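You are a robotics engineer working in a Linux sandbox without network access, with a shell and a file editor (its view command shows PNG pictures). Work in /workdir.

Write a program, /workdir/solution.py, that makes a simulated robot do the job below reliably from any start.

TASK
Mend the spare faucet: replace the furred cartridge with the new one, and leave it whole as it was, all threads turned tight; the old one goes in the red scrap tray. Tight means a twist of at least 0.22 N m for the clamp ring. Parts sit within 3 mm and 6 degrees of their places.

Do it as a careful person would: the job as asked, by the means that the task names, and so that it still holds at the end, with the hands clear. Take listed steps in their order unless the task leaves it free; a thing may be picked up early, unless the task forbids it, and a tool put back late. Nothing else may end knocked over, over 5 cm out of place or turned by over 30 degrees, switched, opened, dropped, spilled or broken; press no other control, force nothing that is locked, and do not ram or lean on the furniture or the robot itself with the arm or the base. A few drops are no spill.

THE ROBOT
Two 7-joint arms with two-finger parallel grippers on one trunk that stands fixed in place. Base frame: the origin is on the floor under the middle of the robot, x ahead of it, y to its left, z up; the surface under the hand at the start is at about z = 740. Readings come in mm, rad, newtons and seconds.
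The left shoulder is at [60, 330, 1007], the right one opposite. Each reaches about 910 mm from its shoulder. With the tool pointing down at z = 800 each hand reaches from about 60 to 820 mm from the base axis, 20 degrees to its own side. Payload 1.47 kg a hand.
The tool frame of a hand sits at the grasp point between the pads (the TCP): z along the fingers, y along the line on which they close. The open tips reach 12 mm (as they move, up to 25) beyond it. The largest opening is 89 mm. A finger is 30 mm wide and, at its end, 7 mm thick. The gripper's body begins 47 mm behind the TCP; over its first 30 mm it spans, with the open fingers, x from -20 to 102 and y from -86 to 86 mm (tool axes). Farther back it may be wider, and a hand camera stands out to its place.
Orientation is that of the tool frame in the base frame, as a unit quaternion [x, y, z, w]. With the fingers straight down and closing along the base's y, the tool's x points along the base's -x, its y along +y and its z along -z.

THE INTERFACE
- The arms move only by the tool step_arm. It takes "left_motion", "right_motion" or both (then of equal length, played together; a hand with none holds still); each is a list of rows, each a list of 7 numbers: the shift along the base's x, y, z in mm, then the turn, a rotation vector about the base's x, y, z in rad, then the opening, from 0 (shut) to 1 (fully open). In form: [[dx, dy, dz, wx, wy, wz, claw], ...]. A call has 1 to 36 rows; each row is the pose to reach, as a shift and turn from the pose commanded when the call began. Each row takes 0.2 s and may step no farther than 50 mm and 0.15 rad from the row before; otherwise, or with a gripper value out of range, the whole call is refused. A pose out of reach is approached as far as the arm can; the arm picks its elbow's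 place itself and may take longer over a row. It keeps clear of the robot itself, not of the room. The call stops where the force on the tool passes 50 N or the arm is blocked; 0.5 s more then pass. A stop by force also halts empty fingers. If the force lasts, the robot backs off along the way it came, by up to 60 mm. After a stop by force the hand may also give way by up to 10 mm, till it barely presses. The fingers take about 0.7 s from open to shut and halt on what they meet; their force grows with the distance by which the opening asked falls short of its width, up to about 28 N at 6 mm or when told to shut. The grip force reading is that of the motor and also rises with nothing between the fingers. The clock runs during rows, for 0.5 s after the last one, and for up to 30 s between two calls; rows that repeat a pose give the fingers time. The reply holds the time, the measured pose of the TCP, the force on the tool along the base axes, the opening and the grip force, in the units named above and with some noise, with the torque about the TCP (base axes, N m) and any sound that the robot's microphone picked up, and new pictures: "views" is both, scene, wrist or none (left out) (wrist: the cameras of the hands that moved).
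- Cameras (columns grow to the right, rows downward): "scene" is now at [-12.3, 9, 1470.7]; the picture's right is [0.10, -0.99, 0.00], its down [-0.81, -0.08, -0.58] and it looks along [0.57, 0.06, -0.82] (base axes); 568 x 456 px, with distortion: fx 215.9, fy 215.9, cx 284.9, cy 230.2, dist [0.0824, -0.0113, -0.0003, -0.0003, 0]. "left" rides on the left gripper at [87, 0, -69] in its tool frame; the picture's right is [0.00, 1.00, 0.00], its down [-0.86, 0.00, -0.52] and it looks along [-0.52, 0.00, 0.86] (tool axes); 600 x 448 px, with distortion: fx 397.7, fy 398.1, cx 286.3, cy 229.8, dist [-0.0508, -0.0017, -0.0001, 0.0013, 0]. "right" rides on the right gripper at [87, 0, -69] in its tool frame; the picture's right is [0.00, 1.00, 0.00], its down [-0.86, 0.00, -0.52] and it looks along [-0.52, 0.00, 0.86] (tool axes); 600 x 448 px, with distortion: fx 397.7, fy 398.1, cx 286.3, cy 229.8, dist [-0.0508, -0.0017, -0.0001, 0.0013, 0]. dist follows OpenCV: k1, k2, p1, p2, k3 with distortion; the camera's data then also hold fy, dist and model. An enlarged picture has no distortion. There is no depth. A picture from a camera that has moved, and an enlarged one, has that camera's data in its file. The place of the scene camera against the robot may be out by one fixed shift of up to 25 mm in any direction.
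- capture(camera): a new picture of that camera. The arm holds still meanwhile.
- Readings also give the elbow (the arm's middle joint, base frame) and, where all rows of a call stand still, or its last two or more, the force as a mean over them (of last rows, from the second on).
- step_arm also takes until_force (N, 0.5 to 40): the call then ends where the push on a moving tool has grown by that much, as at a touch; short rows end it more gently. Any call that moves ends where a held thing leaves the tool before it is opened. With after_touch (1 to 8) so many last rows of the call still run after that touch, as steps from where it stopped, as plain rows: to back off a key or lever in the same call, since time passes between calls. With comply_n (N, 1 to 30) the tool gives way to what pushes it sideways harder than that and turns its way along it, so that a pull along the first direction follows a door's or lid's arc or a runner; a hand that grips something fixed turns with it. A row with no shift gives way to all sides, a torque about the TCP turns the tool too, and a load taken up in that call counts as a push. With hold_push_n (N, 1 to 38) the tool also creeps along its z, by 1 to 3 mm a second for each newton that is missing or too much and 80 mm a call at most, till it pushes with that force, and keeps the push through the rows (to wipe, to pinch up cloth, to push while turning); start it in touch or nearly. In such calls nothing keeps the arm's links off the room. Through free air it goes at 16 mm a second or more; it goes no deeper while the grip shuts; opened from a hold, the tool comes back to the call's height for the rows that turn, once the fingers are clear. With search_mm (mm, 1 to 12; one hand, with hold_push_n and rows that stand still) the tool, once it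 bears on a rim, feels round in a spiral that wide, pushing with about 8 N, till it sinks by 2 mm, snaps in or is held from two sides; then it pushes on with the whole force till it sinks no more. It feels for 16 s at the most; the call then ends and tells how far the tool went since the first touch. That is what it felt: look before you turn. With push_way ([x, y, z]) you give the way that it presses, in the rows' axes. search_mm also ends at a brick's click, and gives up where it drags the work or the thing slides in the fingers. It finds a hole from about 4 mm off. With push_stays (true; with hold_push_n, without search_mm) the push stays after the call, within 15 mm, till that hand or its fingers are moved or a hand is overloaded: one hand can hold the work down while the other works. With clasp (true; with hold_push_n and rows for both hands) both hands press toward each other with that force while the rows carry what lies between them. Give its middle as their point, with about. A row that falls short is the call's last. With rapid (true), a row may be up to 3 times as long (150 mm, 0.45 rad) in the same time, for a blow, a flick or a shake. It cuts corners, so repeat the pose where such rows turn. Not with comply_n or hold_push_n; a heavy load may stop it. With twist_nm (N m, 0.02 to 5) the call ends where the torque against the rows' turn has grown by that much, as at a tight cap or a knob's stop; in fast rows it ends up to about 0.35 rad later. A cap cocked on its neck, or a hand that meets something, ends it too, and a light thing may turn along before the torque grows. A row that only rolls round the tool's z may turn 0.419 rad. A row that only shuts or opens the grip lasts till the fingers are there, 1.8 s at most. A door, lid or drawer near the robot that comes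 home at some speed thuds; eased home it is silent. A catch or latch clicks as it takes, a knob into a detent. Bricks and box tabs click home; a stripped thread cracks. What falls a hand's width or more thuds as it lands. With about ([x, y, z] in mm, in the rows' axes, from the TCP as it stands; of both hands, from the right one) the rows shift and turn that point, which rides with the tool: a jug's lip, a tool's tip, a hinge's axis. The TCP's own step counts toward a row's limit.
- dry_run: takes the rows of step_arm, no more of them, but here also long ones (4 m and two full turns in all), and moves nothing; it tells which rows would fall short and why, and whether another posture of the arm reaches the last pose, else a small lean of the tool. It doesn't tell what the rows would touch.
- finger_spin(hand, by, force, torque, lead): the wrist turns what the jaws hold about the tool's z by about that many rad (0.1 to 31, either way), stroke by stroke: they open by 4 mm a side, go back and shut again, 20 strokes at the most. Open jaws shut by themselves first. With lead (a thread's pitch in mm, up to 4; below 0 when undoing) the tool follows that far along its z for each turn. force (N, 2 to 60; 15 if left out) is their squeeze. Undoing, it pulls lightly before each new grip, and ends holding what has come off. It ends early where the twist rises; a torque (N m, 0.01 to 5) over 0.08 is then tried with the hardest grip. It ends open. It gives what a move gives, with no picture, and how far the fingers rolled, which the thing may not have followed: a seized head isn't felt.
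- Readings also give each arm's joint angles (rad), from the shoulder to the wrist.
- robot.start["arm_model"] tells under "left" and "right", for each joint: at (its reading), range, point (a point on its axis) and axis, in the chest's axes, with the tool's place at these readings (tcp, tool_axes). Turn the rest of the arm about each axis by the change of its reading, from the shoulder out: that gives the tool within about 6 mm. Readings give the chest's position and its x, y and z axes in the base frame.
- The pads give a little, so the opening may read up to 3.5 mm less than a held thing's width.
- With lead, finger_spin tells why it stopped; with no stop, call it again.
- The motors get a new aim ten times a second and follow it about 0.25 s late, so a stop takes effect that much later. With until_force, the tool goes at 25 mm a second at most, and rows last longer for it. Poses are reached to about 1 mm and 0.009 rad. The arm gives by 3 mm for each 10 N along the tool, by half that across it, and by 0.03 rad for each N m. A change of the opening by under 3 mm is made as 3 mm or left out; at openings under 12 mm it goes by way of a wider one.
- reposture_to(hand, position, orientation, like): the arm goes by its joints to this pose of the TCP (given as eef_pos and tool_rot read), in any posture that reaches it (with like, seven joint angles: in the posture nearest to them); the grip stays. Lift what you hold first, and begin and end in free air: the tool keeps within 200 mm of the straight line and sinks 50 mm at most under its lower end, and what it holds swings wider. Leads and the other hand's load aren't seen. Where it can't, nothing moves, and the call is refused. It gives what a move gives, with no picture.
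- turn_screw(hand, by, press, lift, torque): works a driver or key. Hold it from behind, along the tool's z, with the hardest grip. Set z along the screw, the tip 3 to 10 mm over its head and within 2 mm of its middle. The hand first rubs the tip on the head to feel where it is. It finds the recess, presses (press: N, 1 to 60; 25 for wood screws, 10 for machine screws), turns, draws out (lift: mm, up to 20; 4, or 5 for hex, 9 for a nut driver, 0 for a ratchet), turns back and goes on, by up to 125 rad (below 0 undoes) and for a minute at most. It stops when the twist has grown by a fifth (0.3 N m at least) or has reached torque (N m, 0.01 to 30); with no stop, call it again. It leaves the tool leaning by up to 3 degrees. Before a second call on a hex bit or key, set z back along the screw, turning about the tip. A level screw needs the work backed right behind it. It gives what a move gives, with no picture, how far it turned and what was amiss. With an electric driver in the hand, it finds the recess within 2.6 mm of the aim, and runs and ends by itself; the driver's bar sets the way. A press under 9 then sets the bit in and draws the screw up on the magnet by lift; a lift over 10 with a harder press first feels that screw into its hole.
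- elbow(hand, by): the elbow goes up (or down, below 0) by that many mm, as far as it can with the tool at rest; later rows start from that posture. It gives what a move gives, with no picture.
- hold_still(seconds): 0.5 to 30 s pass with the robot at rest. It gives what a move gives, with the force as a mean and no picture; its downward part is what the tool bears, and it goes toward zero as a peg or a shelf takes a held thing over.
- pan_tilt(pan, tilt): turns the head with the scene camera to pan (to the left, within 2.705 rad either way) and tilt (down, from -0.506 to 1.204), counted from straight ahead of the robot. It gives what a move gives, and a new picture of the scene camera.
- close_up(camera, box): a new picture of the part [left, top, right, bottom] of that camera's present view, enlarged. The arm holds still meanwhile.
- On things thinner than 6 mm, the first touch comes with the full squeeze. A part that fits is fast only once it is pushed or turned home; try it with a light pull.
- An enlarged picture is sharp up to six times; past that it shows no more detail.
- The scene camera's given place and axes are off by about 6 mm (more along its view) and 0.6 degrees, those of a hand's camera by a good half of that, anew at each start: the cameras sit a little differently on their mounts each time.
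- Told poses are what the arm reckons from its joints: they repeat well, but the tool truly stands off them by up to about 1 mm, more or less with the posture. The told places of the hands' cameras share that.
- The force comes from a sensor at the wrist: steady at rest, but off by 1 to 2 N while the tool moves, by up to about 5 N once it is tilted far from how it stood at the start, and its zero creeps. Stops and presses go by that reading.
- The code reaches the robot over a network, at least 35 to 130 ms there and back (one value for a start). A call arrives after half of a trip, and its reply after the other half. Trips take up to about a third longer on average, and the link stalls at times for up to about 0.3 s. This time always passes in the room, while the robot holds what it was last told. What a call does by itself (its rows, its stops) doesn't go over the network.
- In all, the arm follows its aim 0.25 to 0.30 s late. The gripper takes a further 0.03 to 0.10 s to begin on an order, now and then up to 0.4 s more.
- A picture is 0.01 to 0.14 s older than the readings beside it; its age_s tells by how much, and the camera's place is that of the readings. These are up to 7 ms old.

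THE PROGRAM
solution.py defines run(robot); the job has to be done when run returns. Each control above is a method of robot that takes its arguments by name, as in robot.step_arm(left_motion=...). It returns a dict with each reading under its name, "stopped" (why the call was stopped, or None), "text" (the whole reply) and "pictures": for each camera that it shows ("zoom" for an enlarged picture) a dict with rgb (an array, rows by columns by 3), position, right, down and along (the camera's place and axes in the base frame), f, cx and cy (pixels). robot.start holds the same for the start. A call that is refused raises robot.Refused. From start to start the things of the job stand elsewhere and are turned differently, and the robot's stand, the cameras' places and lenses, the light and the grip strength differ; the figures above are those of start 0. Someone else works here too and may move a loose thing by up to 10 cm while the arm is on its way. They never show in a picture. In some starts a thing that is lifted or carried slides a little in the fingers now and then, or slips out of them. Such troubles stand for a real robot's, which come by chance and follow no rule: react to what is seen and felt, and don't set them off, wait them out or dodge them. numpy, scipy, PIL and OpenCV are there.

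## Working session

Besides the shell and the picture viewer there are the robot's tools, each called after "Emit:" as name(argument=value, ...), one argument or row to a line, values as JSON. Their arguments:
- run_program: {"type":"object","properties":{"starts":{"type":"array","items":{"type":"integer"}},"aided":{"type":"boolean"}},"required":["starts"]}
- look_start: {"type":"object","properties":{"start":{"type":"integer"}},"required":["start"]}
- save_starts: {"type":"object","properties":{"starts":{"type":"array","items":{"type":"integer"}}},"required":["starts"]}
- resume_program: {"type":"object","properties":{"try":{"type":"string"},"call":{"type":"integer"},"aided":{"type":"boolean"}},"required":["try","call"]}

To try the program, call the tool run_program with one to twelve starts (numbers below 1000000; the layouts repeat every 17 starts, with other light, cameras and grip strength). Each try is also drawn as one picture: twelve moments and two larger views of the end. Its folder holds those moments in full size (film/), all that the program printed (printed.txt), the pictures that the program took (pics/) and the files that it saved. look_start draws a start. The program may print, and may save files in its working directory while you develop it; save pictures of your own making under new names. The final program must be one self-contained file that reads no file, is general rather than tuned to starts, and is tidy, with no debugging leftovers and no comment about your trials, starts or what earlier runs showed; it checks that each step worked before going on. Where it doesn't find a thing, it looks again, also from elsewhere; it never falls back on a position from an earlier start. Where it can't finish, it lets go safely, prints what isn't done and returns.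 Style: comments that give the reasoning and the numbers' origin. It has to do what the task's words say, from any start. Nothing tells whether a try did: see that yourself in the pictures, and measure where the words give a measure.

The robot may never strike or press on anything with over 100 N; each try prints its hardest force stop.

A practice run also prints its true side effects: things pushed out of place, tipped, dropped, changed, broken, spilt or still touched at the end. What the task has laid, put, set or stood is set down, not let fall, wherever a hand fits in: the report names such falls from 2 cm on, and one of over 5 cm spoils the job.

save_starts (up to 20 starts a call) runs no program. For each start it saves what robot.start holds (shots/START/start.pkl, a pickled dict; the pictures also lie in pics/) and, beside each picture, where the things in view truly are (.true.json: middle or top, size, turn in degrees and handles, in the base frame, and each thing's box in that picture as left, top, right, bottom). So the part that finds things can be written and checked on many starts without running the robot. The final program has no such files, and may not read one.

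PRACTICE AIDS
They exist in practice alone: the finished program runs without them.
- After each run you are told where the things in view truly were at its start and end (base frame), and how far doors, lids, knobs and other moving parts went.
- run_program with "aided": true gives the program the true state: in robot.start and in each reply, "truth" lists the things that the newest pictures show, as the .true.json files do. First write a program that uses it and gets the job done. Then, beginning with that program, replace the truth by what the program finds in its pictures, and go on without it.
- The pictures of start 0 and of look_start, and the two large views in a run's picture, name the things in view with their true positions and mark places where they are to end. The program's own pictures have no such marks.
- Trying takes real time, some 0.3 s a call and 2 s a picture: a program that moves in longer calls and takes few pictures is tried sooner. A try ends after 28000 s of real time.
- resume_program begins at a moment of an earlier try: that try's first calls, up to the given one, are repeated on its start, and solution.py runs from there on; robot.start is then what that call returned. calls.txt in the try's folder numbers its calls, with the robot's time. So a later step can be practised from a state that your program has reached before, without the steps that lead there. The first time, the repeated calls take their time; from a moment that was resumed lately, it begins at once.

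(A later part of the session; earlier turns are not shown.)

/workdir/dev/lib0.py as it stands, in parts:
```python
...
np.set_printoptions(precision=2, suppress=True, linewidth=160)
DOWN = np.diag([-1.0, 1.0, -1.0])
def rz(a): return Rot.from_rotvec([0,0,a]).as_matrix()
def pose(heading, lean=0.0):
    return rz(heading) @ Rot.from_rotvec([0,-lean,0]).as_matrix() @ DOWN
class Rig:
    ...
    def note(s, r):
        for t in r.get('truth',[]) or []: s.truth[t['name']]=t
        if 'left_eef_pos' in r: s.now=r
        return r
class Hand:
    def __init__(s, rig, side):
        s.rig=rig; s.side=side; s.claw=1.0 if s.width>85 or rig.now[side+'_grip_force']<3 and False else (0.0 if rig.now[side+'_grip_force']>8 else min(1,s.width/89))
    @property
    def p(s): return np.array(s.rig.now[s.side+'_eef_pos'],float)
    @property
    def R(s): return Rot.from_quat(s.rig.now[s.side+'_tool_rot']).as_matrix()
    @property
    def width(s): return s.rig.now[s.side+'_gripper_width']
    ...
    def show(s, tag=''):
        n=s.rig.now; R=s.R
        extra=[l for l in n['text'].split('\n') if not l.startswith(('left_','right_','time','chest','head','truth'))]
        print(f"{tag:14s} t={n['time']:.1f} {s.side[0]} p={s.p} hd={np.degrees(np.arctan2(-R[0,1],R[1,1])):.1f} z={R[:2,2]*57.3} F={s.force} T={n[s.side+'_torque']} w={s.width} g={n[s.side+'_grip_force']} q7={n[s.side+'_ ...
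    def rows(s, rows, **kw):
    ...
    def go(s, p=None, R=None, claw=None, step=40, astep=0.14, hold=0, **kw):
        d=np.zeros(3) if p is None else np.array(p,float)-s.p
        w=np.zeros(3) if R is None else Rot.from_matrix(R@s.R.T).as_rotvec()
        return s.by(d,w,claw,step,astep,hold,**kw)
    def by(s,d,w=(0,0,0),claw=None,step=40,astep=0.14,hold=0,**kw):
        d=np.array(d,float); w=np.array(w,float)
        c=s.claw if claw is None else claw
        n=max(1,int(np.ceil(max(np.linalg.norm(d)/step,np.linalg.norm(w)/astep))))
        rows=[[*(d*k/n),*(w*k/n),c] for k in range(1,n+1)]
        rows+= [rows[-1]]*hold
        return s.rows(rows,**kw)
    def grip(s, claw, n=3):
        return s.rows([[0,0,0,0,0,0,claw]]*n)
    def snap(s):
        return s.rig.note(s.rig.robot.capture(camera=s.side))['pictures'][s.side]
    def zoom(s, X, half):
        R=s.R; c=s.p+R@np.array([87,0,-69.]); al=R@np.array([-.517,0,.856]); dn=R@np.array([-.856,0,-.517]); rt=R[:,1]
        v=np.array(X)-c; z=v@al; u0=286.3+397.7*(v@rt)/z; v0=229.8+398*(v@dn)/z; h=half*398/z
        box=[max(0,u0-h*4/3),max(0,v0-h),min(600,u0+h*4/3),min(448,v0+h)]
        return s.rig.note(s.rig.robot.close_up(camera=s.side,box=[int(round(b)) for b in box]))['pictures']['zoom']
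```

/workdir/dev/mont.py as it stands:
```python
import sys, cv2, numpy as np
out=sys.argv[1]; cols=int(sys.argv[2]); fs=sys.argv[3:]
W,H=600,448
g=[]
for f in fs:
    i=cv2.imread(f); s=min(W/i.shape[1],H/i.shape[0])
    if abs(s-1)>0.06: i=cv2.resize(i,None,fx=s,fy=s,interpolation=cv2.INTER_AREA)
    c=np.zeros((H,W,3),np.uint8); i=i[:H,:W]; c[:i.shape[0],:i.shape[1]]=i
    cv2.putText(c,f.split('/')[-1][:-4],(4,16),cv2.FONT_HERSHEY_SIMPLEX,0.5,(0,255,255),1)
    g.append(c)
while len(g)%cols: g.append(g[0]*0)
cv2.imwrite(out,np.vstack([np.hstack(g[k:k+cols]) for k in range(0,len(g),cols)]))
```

View /workdir/dev/m.png

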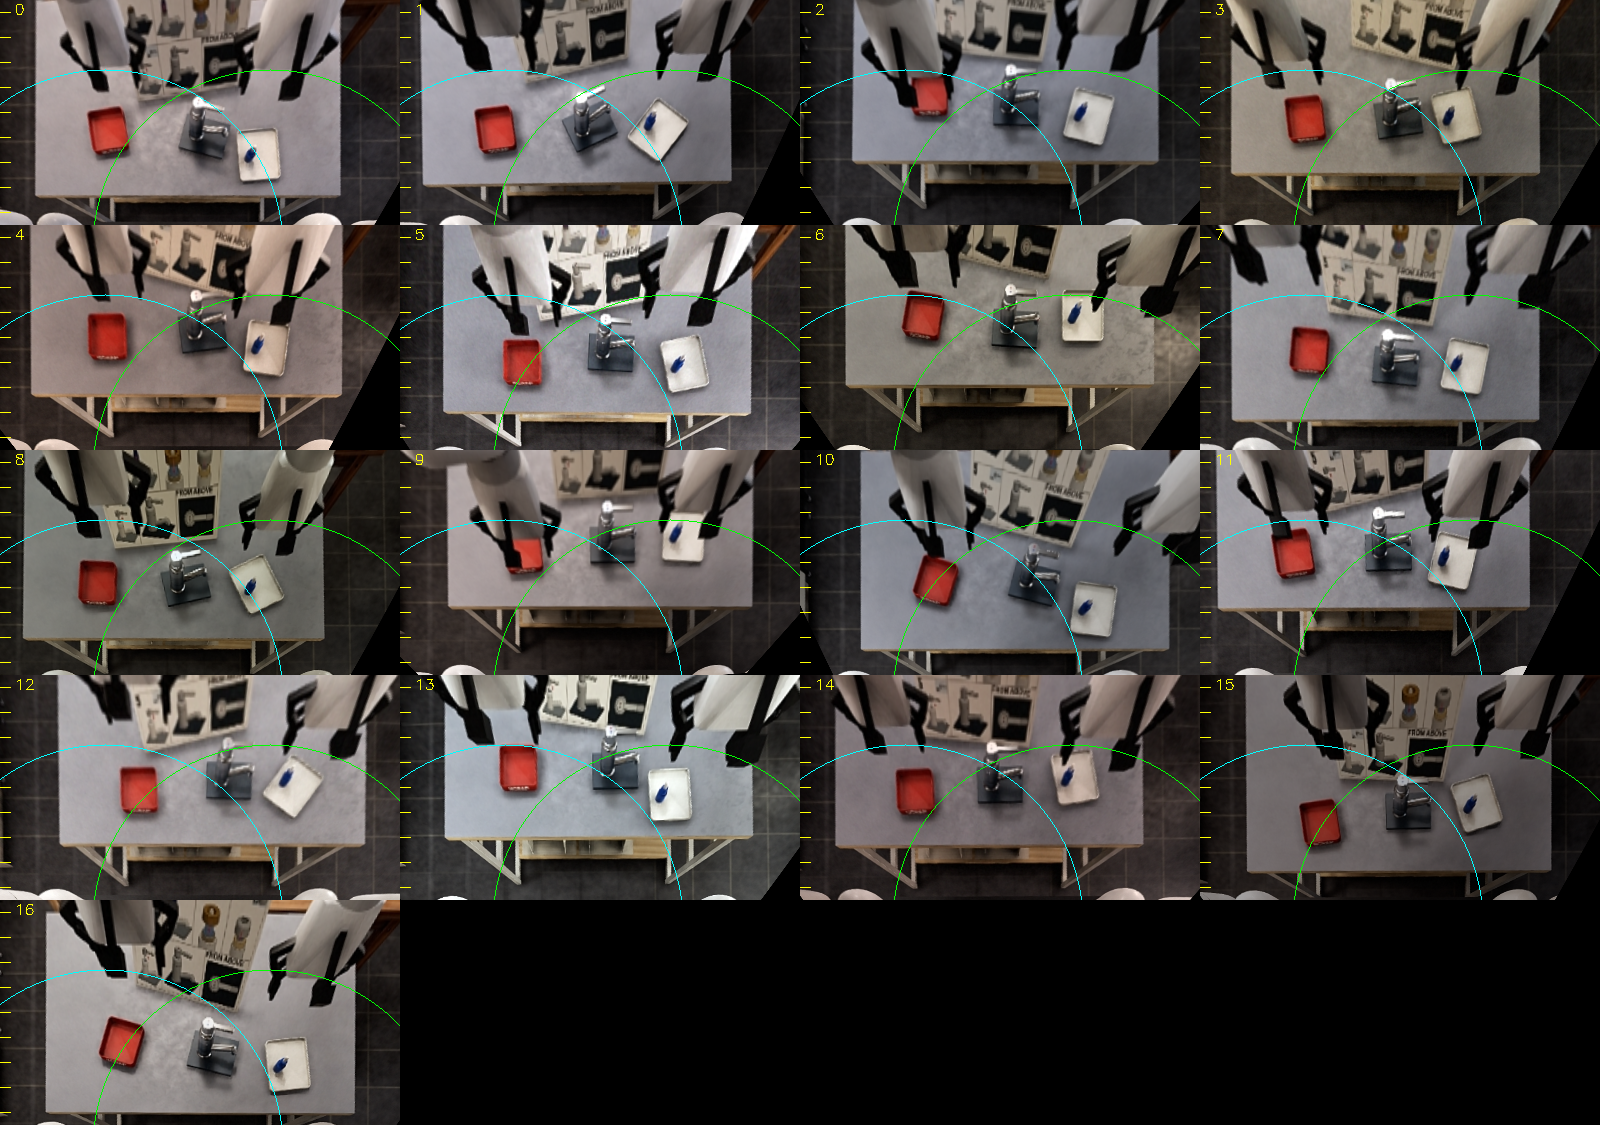

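```bash
cd /workdir; python3 - <<'EOF'
s=open('dev/lib0.py').read()
s=s.replace("DOWN = np","""_log=open('log.txt','w')
def print(*a):
    _log.write(' '.join(str(x) for x in a)+'\\n'); _log.flush()
DOWN = np""",1)
s=s.replace("'chest','head','truth'))]","'chest','head','truth','left joints allow','right joints allow','stopped'))]")
s=s.replace("stop={n['stopped']}","stop={(n['stopped'] or '')[:70]}")
s=s.replace("class Hand:","""    def tell(s,*names):
        for n in names:
            t=s.truth.get(n)
            if t: print('   TRUTH',n,t['centre'],'yaw',t['yaw'],'tilt',t['tilt'],t['foot_top_z'])
class Hand:""")
open('dev/lib0.py','w').write(s)
EOF
cat > dev/e2.py <<'EOF'
def run(robot):
    g=Rig(robot); r=Hand(g,'right'); l=Hand(g,'left')
    P=np.array([513,-36.]); yaw=np.radians(-104)
    H=np.radians(-90)
    r.claw=0
    r.go([370,-20,935],pose(H)); r.go([370,-20,775]); r.by([0,0,-15],step=1,until_force=3); r.show('set lever')
    r.grip(60/89); r.by([0,0,80]); r.snap(); g.tell('faucet lever')
    r.go([370,-20,960],claw=1); r.go([*P,960],pose(H)); r.snap(); r.zoom([*P,860],40)
    r.go([*P,855],step=20); r.grip(0,5); r.show('dome grip'); r.snap()
    for k in range(5):
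        r.by([0,0,2]); r.show('pull')
    l.snap(); g.tell('dome cover','spare faucet')
    r.by([0,0,55],step=5,until_force=15); r.show('up'); r.snap(); l.zoom([*P,860],50); g.tell('dome cover','spare faucet')
EOF
cat dev/lib0.py dev/e2.py > solution.py; cat > dev/last.sh <<'EOF'
d=$(ls -d /workdir/runs/* | tail -1); echo $d; cat $d/log.txt | cut -c1-${1:-300}; ls $d/pics | grep png | tr '\n' ' '; tail -1 $d/calls.txt
EOF
```

```text
(no output)
```

Emit:
resume_program(
  try="003_start0",
  call=69,
  aided=true,
)

```text
start 0: the program ran to its end; ended at 114 s after 22 calls; force stops 0; side effects: spare dome is still touched; picture: runs/004_start0/film.png
truly, at the start (base frame, mm): spare faucet middle [504.0, -70.0, 790.0], turned -104.0 degrees; new cartridge middle [416.0, -246.0, 783.0], turned -85.0 degrees; dome cover middle [513.0, -36.0, 844.0], turned -104.0 degrees; faucet lever middle [504.0, -68.0, 878.0], turned -104.0 degrees; scrap tray top [521.0, 313.0, 744.0], turned -81.0 degrees; red scrap tray middle [521.0, 313.0, 755.0], turned -81.0 degrees; white parts tray middle [429.0, -285.0, 747.0], turned -85.0 degrees; faucet leaflet middle [777.0, 7.0, 873.0], turned -81.0 degrees
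truly, at the end (base frame, mm): spare faucet middle [504.0, -70.0, 790.0], turned -104.0 degrees; new cartridge middle [416.0, -246.0, 783.0], turned -85.0 degrees; clamp ring middle [513.0, -36.0, 838.0], turned -104.0 degrees; dome cover middle [513.0, -36.0, 909.0], turned -105.0 degrees; faucet lever middle [370.0, -53.0, 754.0], turned -91.0 degrees; furred cartridge middle [513.0, -36.0, 845.0], turned -104.0 degrees; red scrap tray middle [521.0, 313.0, 755.0], turned -81.0 degrees; faucet leaflet middle [777.0, 7.0, 873.0], turned -81.0 degrees; white parts tray middle [429.0, -285.0, 747.0], turned -85.0 degrees
```

```bash
bash /workdir/dev/last.sh
```

```text
/workdir/runs/004_start0
set lever      t=96.1 r p=[370.2 -20.4 767.4] hd=-90.1 z=[0. 0.] F=[ 0.  -0.5  0.2] T=[0.08, 0.01, 0.0] w=37.4 g=27.7 q7=-0.897 stop=stopped in row 9 (right hand): the force on the tool changed by as muc []
   TRUTH faucet lever [370.0, -53.0, 754.0] yaw -91.0 tilt 0 [740.0, 768.0]
dome grip      t=106.0 r p=[512.7 -36.  855.4] hd=-90.1 z=[0. 0.] F=[-0.2 -0.3 -0.1] T=[0.04, -0.03, 0.01] w=52.8 g=27.9 q7=-1.117 stop= []
pull           t=107.0 r p=[512.7 -36.  855.4] hd=-90.1 z=[0. 0.] F=[ 1.5  0.7 -4.8] T=[0.07, -0.06, 0.02] w=52.8 g=28.1 q7=-1.117 stop= []
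pull           t=107.8 r p=[512.7 -35.8 859.3] hd=-90.1 z=[0. 0.] F=[-0.2 -0.2 -0.3] T=[0.03, -0.02, 0.0] w=52.8 g=27.8 q7=-1.114 stop= ['heard: pop']
pull           t=108.7 r p=[512.7 -35.8 861.5] hd=-90.2 z=[ 0.16 -0.  ] F=[-0.1 -0.3 -0.4] T=[0.03, -0.01, -0.01] w=52.8 g=27.5 q7=-1.112 stop= []
pull           t=109.6 r p=[512.7 -35.7 863.4] hd=-90.2 z=[ 0.16 -0.  ] F=[-0.1 -0.3  0. ] T=[0.04, -0.02, -0.01] w=52.8 g=27.7 q7=-1.112 stop= []
pull           t=110.4 r p=[512.9 -35.7 865.6] hd=-90.2 z=[ 0.16 -0.  ] F=[ 0.  -0.3 -0.3] T=[0.04, 0.01, -0.01] w=52.8 g=28.2 q7=-1.11 stop= []
   TRUTH dome cover [513.0, -36.0, 854.0] yaw -105.0 tilt 0 [838.0, 869.0]
   TRUTH spare faucet [504.0, -70.0, 790.0] yaw -104.0 tilt 0 [740.0, 840.0]
up             t=113.4 r p=[512.6 -36.3 921. ] hd=-90.2 z=[ 0.16 -0.  ] F=[-0.1 -0.3 -0.5] T=[0.03, -0.01, -0.01] w=52.8 g=28.2 q7=-1.08 stop= []
   TRUTH dome cover [513.0, -36.0, 909.0] yaw -105.0 tilt 0 [893.0, 925.0]
   TRUTH spare faucet [504.0, -70.0, 790.0] yaw -104.0 tilt 0 [740.0, 840.0]
083_right.png 091_right.png 094_right.png 095_zoom.png 099_right.png 105_left.png 108_right.png 109_zoom.png 91 113.7 s close_up
```

```bash
cd /workdir; cat > dev/e3.py <<'EOF'
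def run(robot):
    g=Rig(robot); r=Hand(g,'right'); l=Hand(g,'left')
    P=np.array([513,-36.]); yaw=np.radians(-104)
    H=np.radians(-90)
    r.claw=0
    r.go([370,70,925],pose(H)); r.go([370,70,775]); r.by([0,0,-15],step=1,until_force=3); r.show('set dome')
    r.grip(75/89); r.by([0,0,80]); r.snap(); g.tell('dome cover')
    r.go([370,70,960],claw=1); r.go([*P,940],pose(H)); r.snap(); r.zoom([*P,850],40); l.zoom([*P,850],40)
    r.go([*P,855],step=20,claw=70/89); r.grip(0,5); r.show('ring grip'); r.snap()
    for k in range(4):
        g.note(robot.finger_spin(hand='right',by=-6.28,force=20,lead=-1.5)); r.show('spin')
        l.zoom([*P,850],40); g.tell('clamp ring','spare faucet')
        if r.width<50: break
EOF
cat dev/lib0.py dev/e3.py > solution.py; cp -r runs/004_start0/pics dev/p4
```

```text
(no output)
```

Emit:
resume_program(
  try="004_start0",
  call=91,
  aided=true,
)

```text
start 0: the program ran to its end; ended at 287 s after 22 calls; force stops 0; side effects: spare ring is still touched; picture: runs/005_start0/film.png
truly, at the start (base frame, mm): spare faucet middle [504.0, -70.0, 790.0], turned -104.0 degrees; new cartridge middle [416.0, -246.0, 783.0], turned -85.0 degrees; dome cover middle [513.0, -36.0, 844.0], turned -104.0 degrees; faucet lever middle [504.0, -68.0, 878.0], turned -104.0 degrees; scrap tray top [521.0, 313.0, 744.0], turned -81.0 degrees; red scrap tray middle [521.0, 313.0, 755.0], turned -81.0 degrees; white parts tray middle [429.0, -285.0, 747.0], turned -85.0 degrees; faucet leaflet middle [777.0, 7.0, 873.0], turned -81.0 degrees
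truly, at the end (base frame, mm): spare faucet middle [504.0, -69.0, 790.0], turned -104.0 degrees; new cartridge middle [416.0, -246.0, 783.0], turned -85.0 degrees; clamp ring middle [512.0, -36.0, 847.0], turned -140.0 degrees; dome cover middle [432.0, 52.0, 755.0], turned -71.0 degrees; faucet lever middle [370.0, -53.0, 754.0], turned -91.0 degrees; furred cartridge middle [512.0, -36.0, 845.0], turned -104.0 degrees; red scrap tray middle [521.0, 313.0, 755.0], turned -81.0 degrees; faucet leaflet middle [777.0, 7.0, 873.0], turned -81.0 degrees; white parts tray middle [429.0, -285.0, 747.0], turned -85.0 degrees
```

```bash
bash /workdir/dev/last.sh 600
```

```text
/workdir/runs/005_start0
set dome       t=120.4 r p=[369.9  70.2 764.2] hd=-89.8 z=[ 0.   -0.16] F=[-0.2 -0.4  0.5] T=[0.03, 0.0, -0.01] w=0.0 g=22.9 q7=-0.749 stop=stopped in row 13 (right hand): the force on the tool changed by as mu []
   TRUTH dome cover [432.0, 52.0, 755.0] yaw -71.0 tilt 180 [740.0, 771.0]
ring grip      t=130.9 r p=[512.3 -36.4 854.4] hd=-90.0 z=[-0.08  0.08] F=[ 0.7 -0.8  0.6] T=[0.05, 0.52, -0.04] w=45.8 g=27.5 q7=-1.096 stop= []
spin           t=165.8 r p=[512.5 -35.5 855.2] hd=-90.2 z=[ 1.3  -0.16] F=[-0.3 -0.2 -0.2] T=[0.03, -0.03, -0.02] w=68.2 g=0.1 q7=-0.976 stop= ['fingers rolled: -6.283', 'strokes: 4']
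   TRUTH clamp ring [512.0, -36.0, 839.0] yaw -105.0 tilt 0 [831.0, 847.0]
   TRUTH spare faucet [504.0, -70.0, 790.0] yaw -104.0 tilt 0 [740.0, 840.0]
spin           t=203.7 r p=[511.9 -35.7 857.2] hd=-90.1 z=[ 0.73 -0.08] F=[-0.4 -0.1 -0.3] T=[0.01, -0.06, -0.01] w=68.2 g=0.1 q7=-0.93 stop= ['fingers rolled: -6.283', 'strokes: 4']
   TRUTH clamp ring [512.0, -36.0, 841.0] yaw -105.0 tilt 0 [833.0, 849.0]
   TRUTH spare faucet [504.0, -70.0, 790.0] yaw -104.0 tilt 0 [740.0, 840.0]
spin           t=241.6 r p=[512.  -35.9 859.2] hd=-90.2 z=[0.41 0.24] F=[ 0.   0.  -0.2] T=[-0.02, -0.01, -0.01] w=68.2 g=0.0 q7=-0.909 stop= ['fingers rolled: -6.283', 'strokes: 4']
   TRUTH clamp ring [512.0, -36.0, 842.0] yaw -105.0 tilt 0 [834.0, 850.0]
   TRUTH spare faucet [504.0, -70.0, 790.0] yaw -104.0 tilt 0 [740.0, 840.0]
spin           t=286.7 r p=[511.3 -35.8 865.1] hd=-91.3 z=[0.49 0.48] F=[-0.5  0.2 -1.2] T=[-0.04, -0.09, -0.01] w=46.5 g=27.7 q7=-0.876 stop=it has come off its thread and is still held ['fingers rolled: -6.283', 'strokes: 6']
   TRUTH clamp ring [512.0, -36.0, 847.0] yaw -140.0 tilt 1 [839.0, 856.0]
   TRUTH spare faucet [504.0, -69.0, 790.0] yaw -104.0 tilt 0 [740.0, 840.0]
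111_zoom.png 118_right.png 122_right.png 123_zoom.png 124_zoom.png 127_right.png 130_zoom.png 133_zoom.png 136_zoom.png 139_zoom.png 113 286.8 s close_up
```

```bash
cd /workdir; tail -24 runs/005_start0/calls.txt | head -12; ls runs/005_start0/film; d=runs/005_start0/pics; python3 dev/mont.py dev/m.png 3 dev/p4/108_right.png dev/p4/109_zoom.png $d/118_right.png $d/123_zoom.png $d/124_zoom.png $d/139_zoom.png
```

```text
90 113.5 s capture
91 113.7 s close_up
92 115.6 s step_arm
93 117.1 s step_arm
94 120.4 s step_arm
95 122.3 s step_arm
96 123.4 s step_arm
97 123.5 s capture
98 125.1 s step_arm
99 126.8 s step_arm
100 126.9 s capture
101 127.0 s close_up
00_90s.png
01_96s.png
02_102s.png
03_108s.png
04_114s.png
05_120s.png
06_127s.png
07_166s.png
08_204s.png
09_242s.png
10_287s.png
11_287s.png
```

View /workdir/dev/m.png

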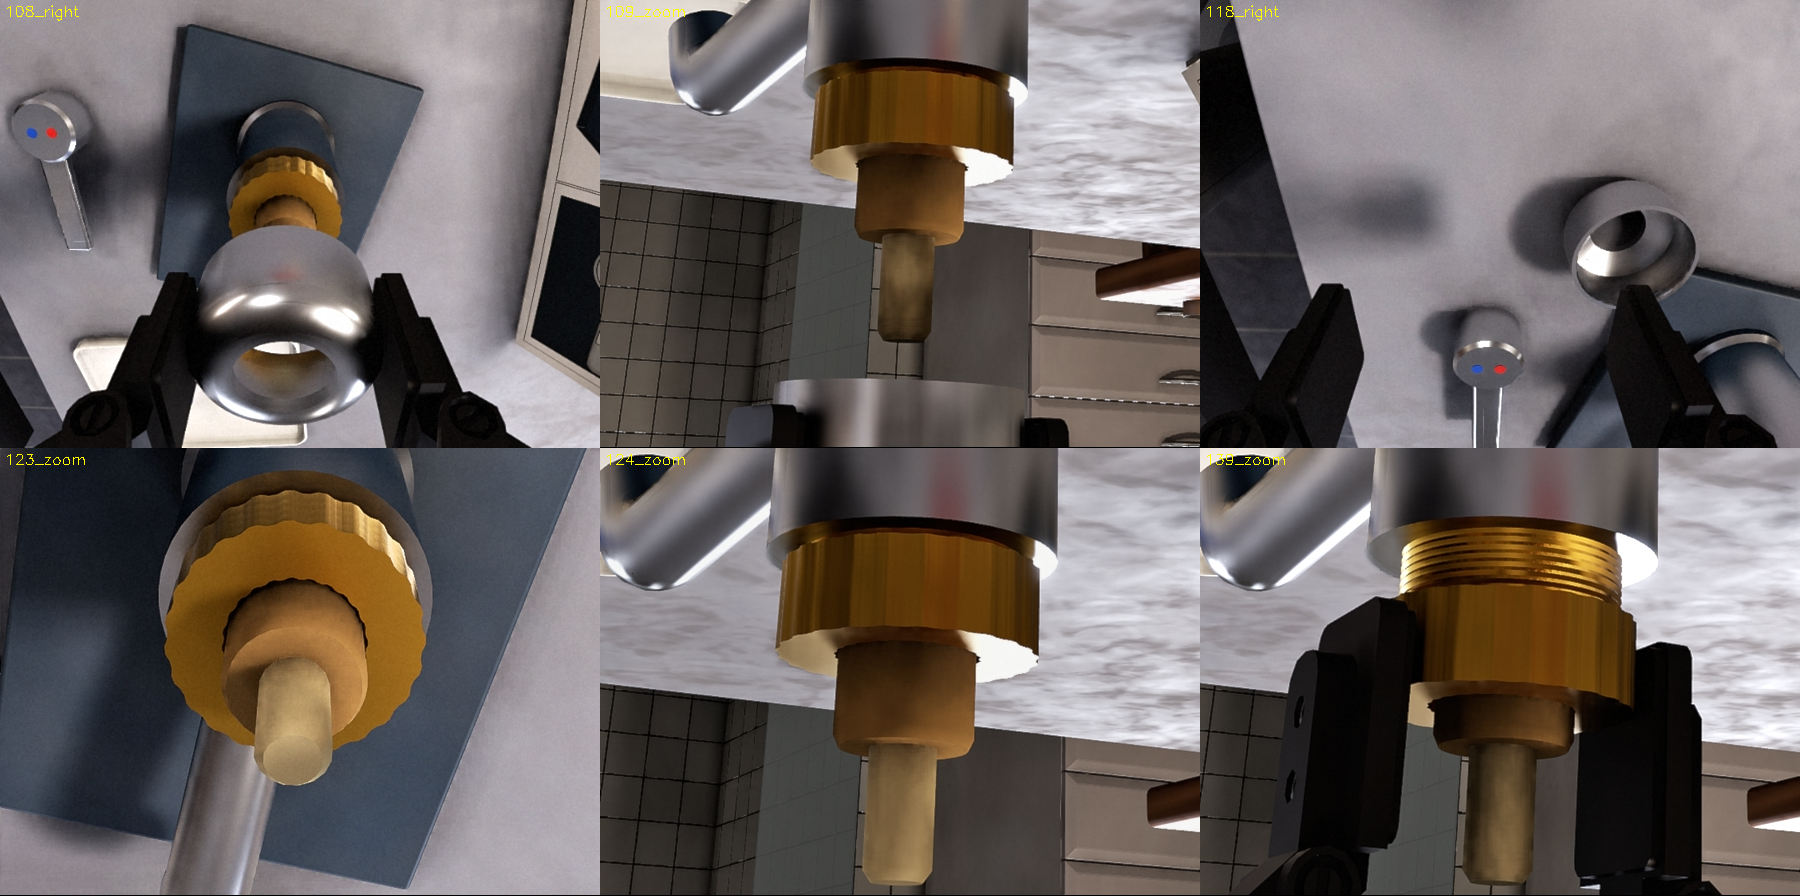

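View /workdir/runs/005_start0/film.png

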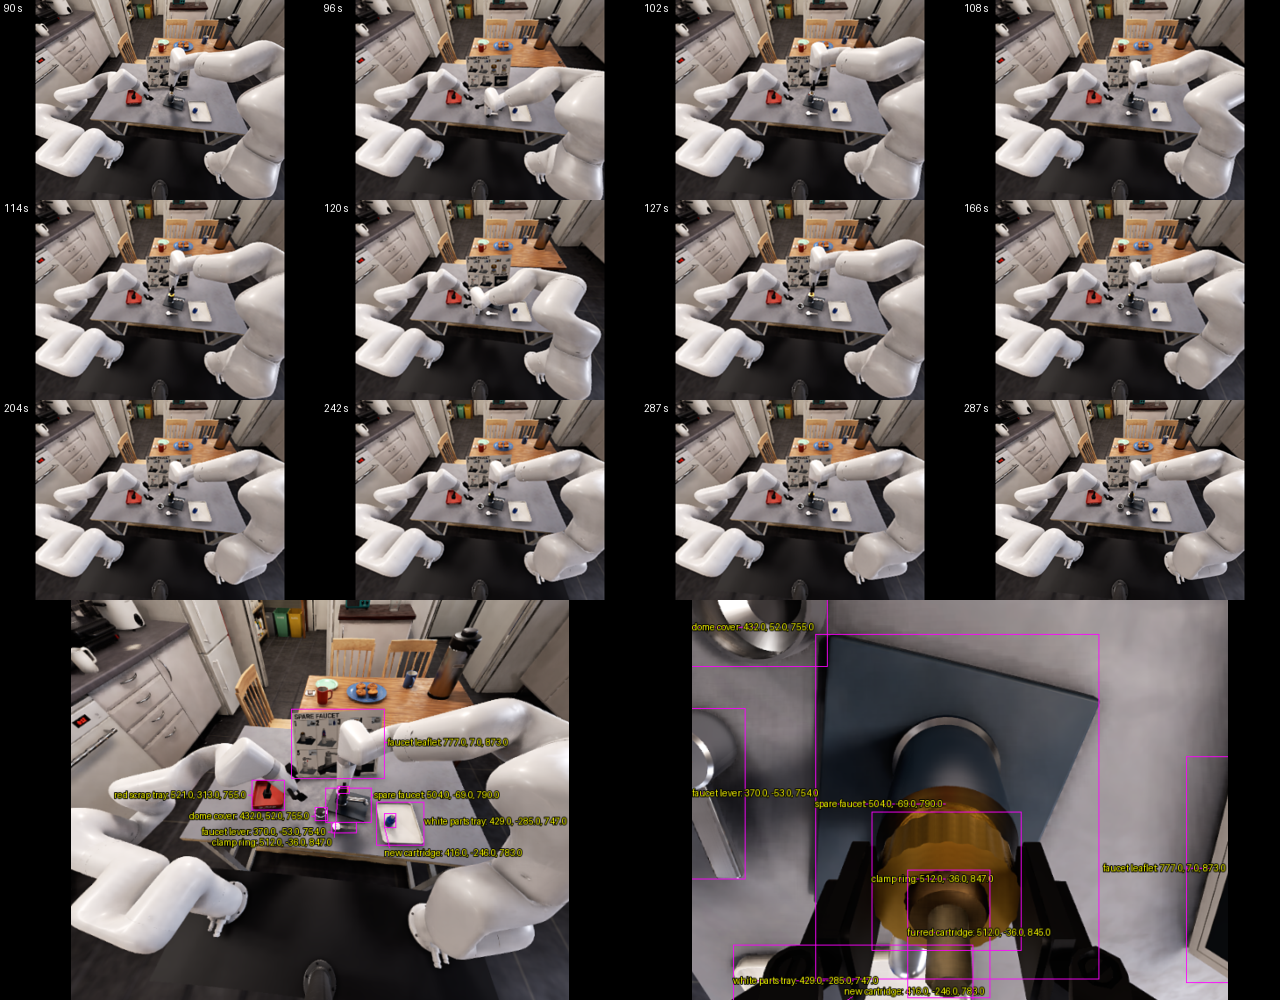

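```bash
cd /workdir; cat > dev/e4.py <<'EOF'
def run(robot):
    g=Rig(robot); r=Hand(g,'right'); l=Hand(g,'left')
    P=np.array([513,-36.]); yaw=np.radians(-104)
    H=np.radians(-90)
    r.claw=0
    r.go([370,70,925],pose(H)); r.show('carry'); print(g.now['stopped']); l.show('left'); r.snap(); g.tell('dome cover')
    r.go([370,70,775]); r.show('down');print(g.now['stopped']); r.snap(); g.tell('dome cover')
EOF
cat dev/lib0.py dev/e4.py > solution.py
```

```text
(no output)
```

Emit:
resume_program(
  try="004_start0",
  call=91,
  aided=true,
)

```text
start 0: the program ran to its end; ended at 117 s after 4 calls; force stops 1, the hardest at 50 N; side effects: spare dome is still touched; picture: runs/006_start0/film.png
truly, at the start (base frame, mm): spare faucet middle [504.0, -70.0, 790.0], turned -104.0 degrees; new cartridge middle [416.0, -246.0, 783.0], turned -85.0 degrees; dome cover middle [513.0, -36.0, 844.0], turned -104.0 degrees; faucet lever middle [504.0, -68.0, 878.0], turned -104.0 degrees; scrap tray top [521.0, 313.0, 744.0], turned -81.0 degrees; red scrap tray middle [521.0, 313.0, 755.0], turned -81.0 degrees; white parts tray middle [429.0, -285.0, 747.0], turned -85.0 degrees; faucet leaflet middle [777.0, 7.0, 873.0], turned -81.0 degrees
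truly, at the end (base frame, mm): spare faucet middle [504.0, -70.0, 790.0], turned -104.0 degrees; new cartridge middle [416.0, -246.0, 783.0], turned -85.0 degrees; clamp ring middle [512.0, -36.0, 838.0], turned -104.0 degrees; dome cover middle [370.0, 78.0, 823.0], turned -107.0 degrees; faucet lever middle [370.0, -53.0, 754.0], turned -91.0 degrees; furred cartridge middle [512.0, -36.0, 845.0], turned -104.0 degrees; red scrap tray middle [521.0, 313.0, 755.0], turned -81.0 degrees; faucet leaflet middle [777.0, 7.0, 873.0], turned -81.0 degrees; white parts tray middle [429.0, -285.0, 747.0], turned -85.0 degrees
```

```bash
bash /workdir/dev/last.sh 600
```

```text
/workdir/runs/006_start0
carry          t=115.4 r p=[366.3  72.6 924.2] hd=-89.7 z=[-0.24 -0.08] F=[-1.5  0.7 -0.7] T=[-0.1, -0.13, -0.01] w=52.5 g=27.6 q7=-0.693 stop= []
None
left           t=115.4 l p=[447.1 137.6 899.9] hd=-64.3 z=[ 12.41 -28.47] F=[-0.6 -2.6  0.8] T=[0.34, -0.02, 0.11] w=88.9 g=0.0 q7=-3.072 stop= []
   TRUTH dome cover [369.0, 65.0, 898.0] yaw -109.0 tilt 40 [864.0, 932.0]
down           t=116.9 r p=[368.9  82.5 850.4] hd=-87.4 z=[2.28 2.89] F=[-3.1  1.8  1.1] T=[-0.1, -0.31, 0.19] w=52.5 g=28.1 q7=-0.759 stop=stopped in row 4 (right hand): the force on the tool passed its limit  ['stops so far: 1, the hardest at 50 N']
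stopped in row 4 (right hand): the force on the tool passed its limit at 50 N (the readings are from after the stop) (hand on the other arm); the commanded pose is now the measured one
   TRUTH dome cover [370.0, 78.0, 823.0] yaw -107.0 tilt 37 [790.0, 857.0]
112_zoom.png 114_right.png 116_right.png 95 117.0 s capture
```

```bash
cd /workdir; cat > dev/e5.py <<'EOF'
def run(robot):
    g=Rig(robot); r=Hand(g,'right'); l=Hand(g,'left')
    P=np.array([512.6,-36.]); yaw=np.radians(-104)
    H=np.radians(-90)
    r.claw=0
    l.go([450,380,950],pose(0))
    def setdown(xy,z,tag,claw):
        r.go([*xy,r.p[2]],pose(H)); r.show('carry'); r.go([*xy,z+8]); r.by([0,0,-18],step=1,until_force=3); r.show('set '+tag)
        r.grip(claw/89); r.by([0,0,80]); r.snap(); r.go([*xy,950],claw=1)
    setdown([370,70],767,'dome',75); g.tell('dome cover')
    r.go([*P,940],pose(H)); r.snap()
    r.go([*P,855.5],step=20,claw=70/89); r.show('at ring'); r.grip(0,5); r.show('ring grip'); r.snap()
    g.note(robot.finger_spin(hand='right',by=-31,force=20,lead=-1.5)); r.show('spin'); r.snap()
    g.tell('clamp ring','spare faucet')
    r.by([0,0,55],step=5,until_force=10); r.show('up'); r.snap(); g.tell('clamp ring','furred cartridge')
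    setdown([460,110],765,'ring',68); g.tell('clamp ring')
    r.go([*P,950],pose(H)); r.snap(); r.zoom([*P,850],40)
    r.go([*P,868],step=20,claw=50/89); r.grip(0,5); r.show('cart grip'); r.snap()
    for k in range(8):
        r.by([0,0,2]); r.show('pull')
    r.by([0,0,40],step=5,until_force=15); r.show('up'); r.snap(); g.tell('furred cartridge','spare faucet')
EOF
cat dev/lib0.py dev/e5.py > solution.py
```

```text
(no output)
```

Emit:
resume_program(
  try="004_start0",
  call=91,
  aided=true,
)

```text
start 0: the program ran to its end; ended at 224 s after 40 calls; force stops 1, the hardest at 50 N; side effects: spare dome on the floor; picture: runs/007_start0/film.png
truly, at the start (base frame, mm): spare faucet middle [504.0, -70.0, 790.0], turned -104.0 degrees; new cartridge middle [416.0, -246.0, 783.0], turned -85.0 degrees; dome cover middle [513.0, -36.0, 844.0], turned -104.0 degrees; faucet lever middle [504.0, -68.0, 878.0], turned -104.0 degrees; scrap tray top [521.0, 313.0, 744.0], turned -81.0 degrees; red scrap tray middle [521.0, 313.0, 755.0], turned -81.0 degrees; white parts tray middle [429.0, -285.0, 747.0], turned -85.0 degrees; faucet leaflet middle [777.0, 7.0, 873.0], turned -81.0 degrees
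truly, at the end (base frame, mm): spare faucet middle [464.0, 62.0, 790.0], turned -96.0 degrees; new cartridge middle [416.0, -246.0, 783.0], turned -85.0 degrees; clamp ring middle [468.0, 97.0, 841.0], turned -105.0 degrees; dome cover middle [1251.0, 713.0, 27.0], turned 133.0 degrees; faucet lever middle [370.0, -52.0, 754.0], turned -86.0 degrees; furred cartridge middle [468.0, 97.0, 845.0], turned -96.0 degrees; scrap tray top [521.0, 313.0, 744.0], turned -81.0 degrees; red scrap tray middle [521.0, 313.0, 755.0], turned -81.0 degrees; faucet leaflet middle [777.0, 7.0, 873.0], turned -81.0 degrees; white parts tray middle [429.0, -285.0, 747.0], turned -85.0 degrees
```

```bash
bash /workdir/dev/last.sh 600
```

```text
/workdir/runs/007_start0
carry          t=117.8 r p=[391.7  53.7 920.2] hd=-89.8 z=[-0.08 -0.24] F=[ 0.1 -0.4 -0.1] T=[0.04, 0.02, 0.0] w=0.0 g=22.4 q7=-0.754 stop=stopped in row 5 (right hand): the held thing left the tool; the comma ['heard: thud']
set dome       t=122.8 r p=[369.9  69.8 764.2] hd=-89.8 z=[-0.08 -0.24] F=[-0.1 -0.3  0.1] T=[0.02, 0.01, 0.0] w=0.0 g=22.9 q7=-0.752 stop=stopped in row 13 (right hand): the force on the tool changed by as mu []
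   TRUTH dome cover [1251.0, 713.0, 27.0] yaw 133.0 tilt 90 [-10.0, 65.0]
at ring        t=130.6 r p=[512.6 -36.5 855.2] hd=-89.8 z=[ 0.   -0.16] F=[-0.1 -0.2  0. ] T=[0.03, -0.01, -0.01] w=70.0 g=0.0 q7=-1.093 stop= []
ring grip      t=132.7 r p=[512.2 -36.7 855. ] hd=-89.8 z=[ 0.   -0.16] F=[-1.3 -1.3  1.7] T=[0.17, 0.33, 0.12] w=45.8 g=27.1 q7=-1.093 stop= []
spin           t=196.7 r p=[512.2 -35.7 859.4] hd=10.0 z=[0.63 0.74] F=[-0.1  0.1 -0.5] T=[-0.02, -0.01, -0.01] w=68.2 g=0.0 q7=-2.599 stop= ['fingers rolled: -14.312', 'strokes: 6']
   TRUTH clamp ring [512.0, -36.0, 841.0] yaw -5.0 tilt 0 [833.0, 849.0]
   TRUTH spare faucet [504.0, -70.0, 790.0] yaw -104.0 tilt 0 [740.0, 840.0]
up             t=197.9 r p=[511.8 -35.8 861.5] hd=10.0 z=[0.63 0.74] F=[-0.7 -0.2 -0.5] T=[-0.02, -0.06, 0.01] w=45.5 g=26.6 q7=-2.601 stop=stopped in row 3 (right hand): the force on the tool changed by as muc []
   TRUTH clamp ring [512.0, -36.0, 841.0] yaw -5.0 tilt 0 [833.0, 849.0]
   TRUTH furred cartridge [512.0, -36.0, 845.0] yaw -104.0 tilt 0 [806.0, 884.0]
carry          t=201.4 r p=[467.6  98.8 859.6] hd=-90.5 z=[ 0.16 -0.97] F=[  5.6 -13.6  -0.5] T=[-0.3, -0.09, 0.01] w=45.5 g=27.9 q7=-0.658 stop= []
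set ring       t=203.8 r p=[467.8 108.2 851.5] hd=-90.2 z=[ 0.32 -0.32] F=[ 0.2  0.2 -0.2] T=[-0.01, -0.01, -0.01] w=45.5 g=26.8 q7=-0.654 stop=stopped in row 4 (right hand): the force on the tool changed by as muc ['stops so far: 1, the hardest at 50 N']
   TRUTH clamp ring [468.0, 97.0, 841.0] yaw -105.0 tilt 0 [833.0, 849.0]
cart grip      t=214.1 r p=[513.4 -36.  868. ] hd=-90.2 z=[ 0.16 -0.  ] F=[-0.3  0.  -0.2] T=[-0.02, -0.06, 0.0] w=0.0 g=20.3 q7=-0.939 stop= ['stops so far: 1, the hardest at 50 N']
pull           t=215.1 r p=[513.4 -35.9 870.5] hd=-90.2 z=[ 0.16 -0.  ] F=[-0.4  0.  -0.4] T=[-0.01, -0.06, -0.01] w=0.0 g=20.8 q7=-0.939 stop= ['stops so far: 1, the hardest at 50 N']
pull           t=216.0 r p=[513.5 -35.6 872.4] hd=-90.2 z=[ 0.16 -0.  ] F=[-0.4  0.  -0.3] T=[-0.02, -0.07, -0.01] w=0.0 g=20.3 q7=-0.941 stop= ['stops so far: 1, the hardest at 50 N']
pull           t=216.8 r p=[513.4 -35.8 874.6] hd=-90.2 z=[ 0.16 -0.  ] F=[-0.3  0.  -0.3] T=[-0.01, -0.05, -0.01] w=0.0 g=21.0 q7=-0.941 stop= ['stops so far: 1, the hardest at 50 N']
pull           t=217.7 r p=[513.4 -35.8 876.3] hd=-90.2 z=[ 0.16 -0.  ] F=[ 0.  -0.2 -0.2] T=[0.02, -0.02, 0.0] w=0.0 g=20.3 q7=-0.941 stop= ['stops so far: 1, the hardest at 50 N']
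pull           t=218.6 r p=[513.1 -35.8 878.4] hd=-90.2 z=[ 0.16 -0.  ] F=[-0.2 -0.1 -0.4] T=[0.01, -0.04, -0.01] w=0.0 g=20.6 q7=-0.942 stop= ['stops so far: 1, the hardest at 50 N']
pull           t=219.5 r p=[513.1 -35.9 880. ] hd=-90.2 z=[ 0.16 -0.  ] F=[-0.3 -0.1 -0.3] T=[0.02, -0.04, -0.01] w=0.0 g=21.1 q7=-0.942 stop= ['stops so far: 1, the hardest at 50 N']
pull           t=220.3 r p=[513.2 -35.7 882.4] hd=-90.2 z=[ 0.16 -0.  ] F=[-0.2 -0.2 -0.4] T=[0.01, -0.04, 0.0] w=0.0 g=20.6 q7=-0.942 stop= ['stops so far: 1, the hardest at 50 N']
pull           t=221.2 r p=[513.2 -36.  884. ] hd=-90.2 z=[ 0.16 -0.  ] F=[-0.4 -0.1 -0.1] T=[0.01, -0.06, -0.01] w=0.0 g=20.9 q7=-0.942 stop= ['stops so far: 1, the hardest at 50 N']
up             t=223.6 r p=[513.  -35.9 924.3] hd=-90.2 z=[ 0.16 -0.  ] F=[-0.3  0.  -0.3] T=[-0.01, -0.05, 0.0] w=0.0 g=20.7 q7=-0.951 stop= ['stops so far: 1, the hardest at 50 N']
   TRUTH furred cartridge [468.0, 97.0, 845.0] yaw -96.0 tilt 0 [806.0, 884.0]
   TRUTH spare faucet [464.0, 62.0, 790.0] yaw -96.0 tilt 0 [740.0, 840.0]
112_zoom.png 120_right.png 123_right.png 127_right.png 130_right.png 132_right.png 138_right.png 142_right.png 143_zoom.png 146_right.png 157_right.png 131 223.7 s capture
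```

```bash
cd /workdir; cat > dev/e6.py <<'EOF'
def run(robot):
    g=Rig(robot); r=Hand(g,'right'); l=Hand(g,'left')
    H=np.radians(-90)
    r.claw=0
    l.go([450,380,950],pose(0))
    def rel(tag):
        r.snap(); t=g.truth['dome cover']; print(tag,'t',g.now['time'],'p',r.p,'rel',np.array(t['centre'])-r.p,'tilt',t['tilt'],'w',r.width,g.now['stopped'])
    rel('start')
    for k in range(8):
        r.by([-15,10,0],step=10); rel('slow')
        if r.width<20: return
    for k in range(4):
        r.by([0,0,-25],step=10); rel('down')
        if r.width<20: return
    for k in range(4):
        r.by([0,80*(-1)**k,0],step=40); rel('fast')
        if r.width<20: return
EOF
cat dev/lib0.py dev/e6.py > solution.py
```

```text
(no output)
```

Emit:
resume_program(
  try="004_start0",
  call=91,
  aided=true,
)

```text
start 0: the program ran to its end; ended at 137 s after 34 calls; force stops 0; side effects: spare dome is still touched; picture: runs/008_start0/film.png
truly, at the start (base frame, mm): spare faucet middle [504.0, -70.0, 790.0], turned -104.0 degrees; new cartridge middle [416.0, -246.0, 783.0], turned -85.0 degrees; dome cover middle [513.0, -36.0, 844.0], turned -104.0 degrees; faucet lever middle [504.0, -68.0, 878.0], turned -104.0 degrees; scrap tray top [521.0, 313.0, 744.0], turned -81.0 degrees; red scrap tray middle [521.0, 313.0, 755.0], turned -81.0 degrees; white parts tray middle [429.0, -285.0, 747.0], turned -85.0 degrees; faucet leaflet middle [777.0, 7.0, 873.0], turned -81.0 degrees
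truly, at the end (base frame, mm): spare faucet middle [503.0, -70.0, 790.0], turned -104.0 degrees; new cartridge middle [416.0, -246.0, 783.0], turned -85.0 degrees; clamp ring middle [512.0, -36.0, 838.0], turned -104.0 degrees; dome cover middle [393.0, 38.0, 794.0], turned -112.0 degrees; faucet lever middle [370.0, -53.0, 754.0], turned -91.0 degrees; furred cartridge middle [512.0, -36.0, 845.0], turned -104.0 degrees; scrap tray top [521.0, 313.0, 744.0], turned -81.0 degrees; red scrap tray middle [521.0, 313.0, 755.0], turned -81.0 degrees; white parts tray middle [429.0, -285.0, 747.0], turned -85.0 degrees; faucet leaflet middle [777.0, 7.0, 873.0], turned -81.0 degrees
```

```bash
bash /workdir/dev/last.sh 600
```

```text
/workdir/runs/008_start0
start t 116.2 p [512.4 -36.2 920.5] rel [ -0.4   0.2 -25.5] tilt 0 w 52.5 None
slow t 117.3 p [497.5 -26.  920.3] rel [ -0.5   0.  -25.3] tilt 0 w 52.5 None
slow t 118.5 p [490.8 -23.6 921.8] rel [  0.2  -0.4 -24.8] tilt 2 w 52.5 None
slow t 119.8 p [475.1 -12.4 921.3] rel [  0.9  -3.6 -25.3] tilt 25 w 52.5 None
slow t 121.1 p [452.6   3.7 919.9] rel [  0.4  -5.7 -25.9] tilt 47 w 52.8 None
slow t 122.3 p [437.7  14.1 920.6] rel [  0.3  -6.1 -26.6] tilt 47 w 52.8 None
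slow t 123.5 p [422.9  24.1 920.2] rel [  0.1  -6.1 -26.2] tilt 47 w 52.8 None
slow t 124.7 p [407.5  34.4 920.3] rel [  0.5  -6.4 -26.3] tilt 47 w 52.8 None
slow t 125.9 p [391.8  44.2 920. ] rel [  0.2  -6.2 -26. ] tilt 47 w 52.8 None
down t 127.3 p [392.7  44.2 895.7] rel [  0.3  -6.2 -26.7] tilt 47 w 52.8 None
down t 128.7 p [392.4  43.7 870.1] rel [  0.6  -5.7 -26.1] tilt 47 w 52.8 None
down t 130.1 p [392.7  44.  844.9] rel [  0.3  -6.  -25.9] tilt 47 w 52.8 None
down t 131.5 p [392.8  44.1 820.1] rel [  0.2  -6.1 -26.1] tilt 47 w 52.8 None
fast t 132.9 p [392.4 124.1 819.5] rel [  0.6  -6.1 -25.5] tilt 47 w 52.8 None
fast t 134.1 p [391.6  43.7 820.6] rel [  0.4  -5.7 -25.6] tilt 47 w 52.8 None
fast t 135.3 p [392.7 124.4 820.3] rel [ -0.7  -6.4 -26.3] tilt 47 w 52.8 None
fast t 136.4 p [392.2  44.  820. ] rel [  0.8  -6.  -26. ] tilt 47 w 52.8 None
112_zoom.png 114_right.png 116_right.png 118_right.png 121_right.png 123_right.png 125_right.png 127_right.png 129_right.png 131_right.png 134_right.png 136_right.png 138_right.png 140_right.png 142_right.png 145_right.png 147_right.png 149_right.png 125 136.6 s capture
```

```bash
cd /workdir; cat > dev/e7.py <<'EOF'
def run(robot):
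    g=Rig(robot); r=Hand(g,'right'); l=Hand(g,'left')
    P=np.array([512.6,-36.]); yaw=np.radians(-104)
    H=np.radians(-90)
    r.claw=0
    r.by([0,0,25])
    l.go([450,380,950],pose(0))
    def setdown(xy,z,tag,claw):
        r.go([*xy,r.p[2]],pose(H)); r.show('carry'); r.go([*xy,z+22]); r.by([0,0,-32],step=2,until_force=3); r.show('set '+tag)
        r.grip(claw/89); r.by([0,0,80]); r.snap(); r.go([*xy,950],claw=1)
    setdown([370,70],767,'dome',75); g.tell('dome cover')
    r.go([*P,940],pose(H)); r.snap()
    r.go([*P,855.5],step=20,claw=70/89); r.show('at ring'); r.grip(0,5); r.show('ring grip'); r.snap()
    for k in range(4):
        g.note(robot.finger_spin(hand='right',by=-12.5,force=20,lead=-1.5)); r.show('spin'); r.snap()
        g.tell('clamp ring','spare faucet')
        if r.width<50: break
    r.claw=0
    r.by([0,0,70],step=5,until_force=10); r.show('up'); r.snap(); g.tell('clamp ring','furred cartridge')
    if g.now['stopped']: return
    setdown([460,110],765,'ring',68); g.tell('clamp ring')
    r.go([*P,950],pose(H)); r.snap(); r.zoom([*P,850],40)
    r.go([*P,870],step=20,claw=50/89); r.grip(0,5); r.show('cart grip'); r.snap()
    for k in range(8):
        r.by([0,0,2]); r.show('pull')
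    r.by([0,0,50],step=5,until_force=15); r.show('up'); r.snap(); g.tell('furred cartridge','spare faucet')
EOF
cat dev/lib0.py dev/e7.py > solution.py
```

```text
(no output)
```

Emit:
resume_program(
  try="004_start0",
  call=91,
  aided=true,
)

```text
start 0: the program ran to its end; ended at 420 s after 47 calls; force stops 0; side effects: cartridge old is still touched; picture: runs/009_start0/film.png
truly, at the start (base frame, mm): spare faucet middle [504.0, -70.0, 790.0], turned -104.0 degrees; new cartridge middle [416.0, -246.0, 783.0], turned -85.0 degrees; dome cover middle [513.0, -36.0, 844.0], turned -104.0 degrees; faucet lever middle [504.0, -68.0, 878.0], turned -104.0 degrees; scrap tray top [521.0, 313.0, 744.0], turned -81.0 degrees; red scrap tray middle [521.0, 313.0, 755.0], turned -81.0 degrees; white parts tray middle [429.0, -285.0, 747.0], turned -85.0 degrees; faucet leaflet middle [777.0, 7.0, 873.0], turned -81.0 degrees
truly, at the end (base frame, mm): spare faucet middle [503.0, -70.0, 790.0], turned -102.0 degrees; new cartridge middle [416.0, -246.0, 783.0], turned -85.0 degrees; clamp ring middle [461.0, 110.0, 748.0], turned 116.0 degrees; dome cover middle [370.0, 71.0, 755.0], turned -105.0 degrees; faucet lever middle [370.0, -53.0, 754.0], turned -91.0 degrees; furred cartridge middle [513.0, -36.0, 911.0], turned -102.0 degrees; scrap tray top [521.0, 313.0, 744.0], turned -81.0 degrees; red scrap tray middle [521.0, 313.0, 755.0], turned -81.0 degrees; faucet leaflet middle [777.0, 7.0, 873.0], turned -81.0 degrees; white parts tray middle [429.0, -285.0, 747.0], turned -85.0 degrees
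```

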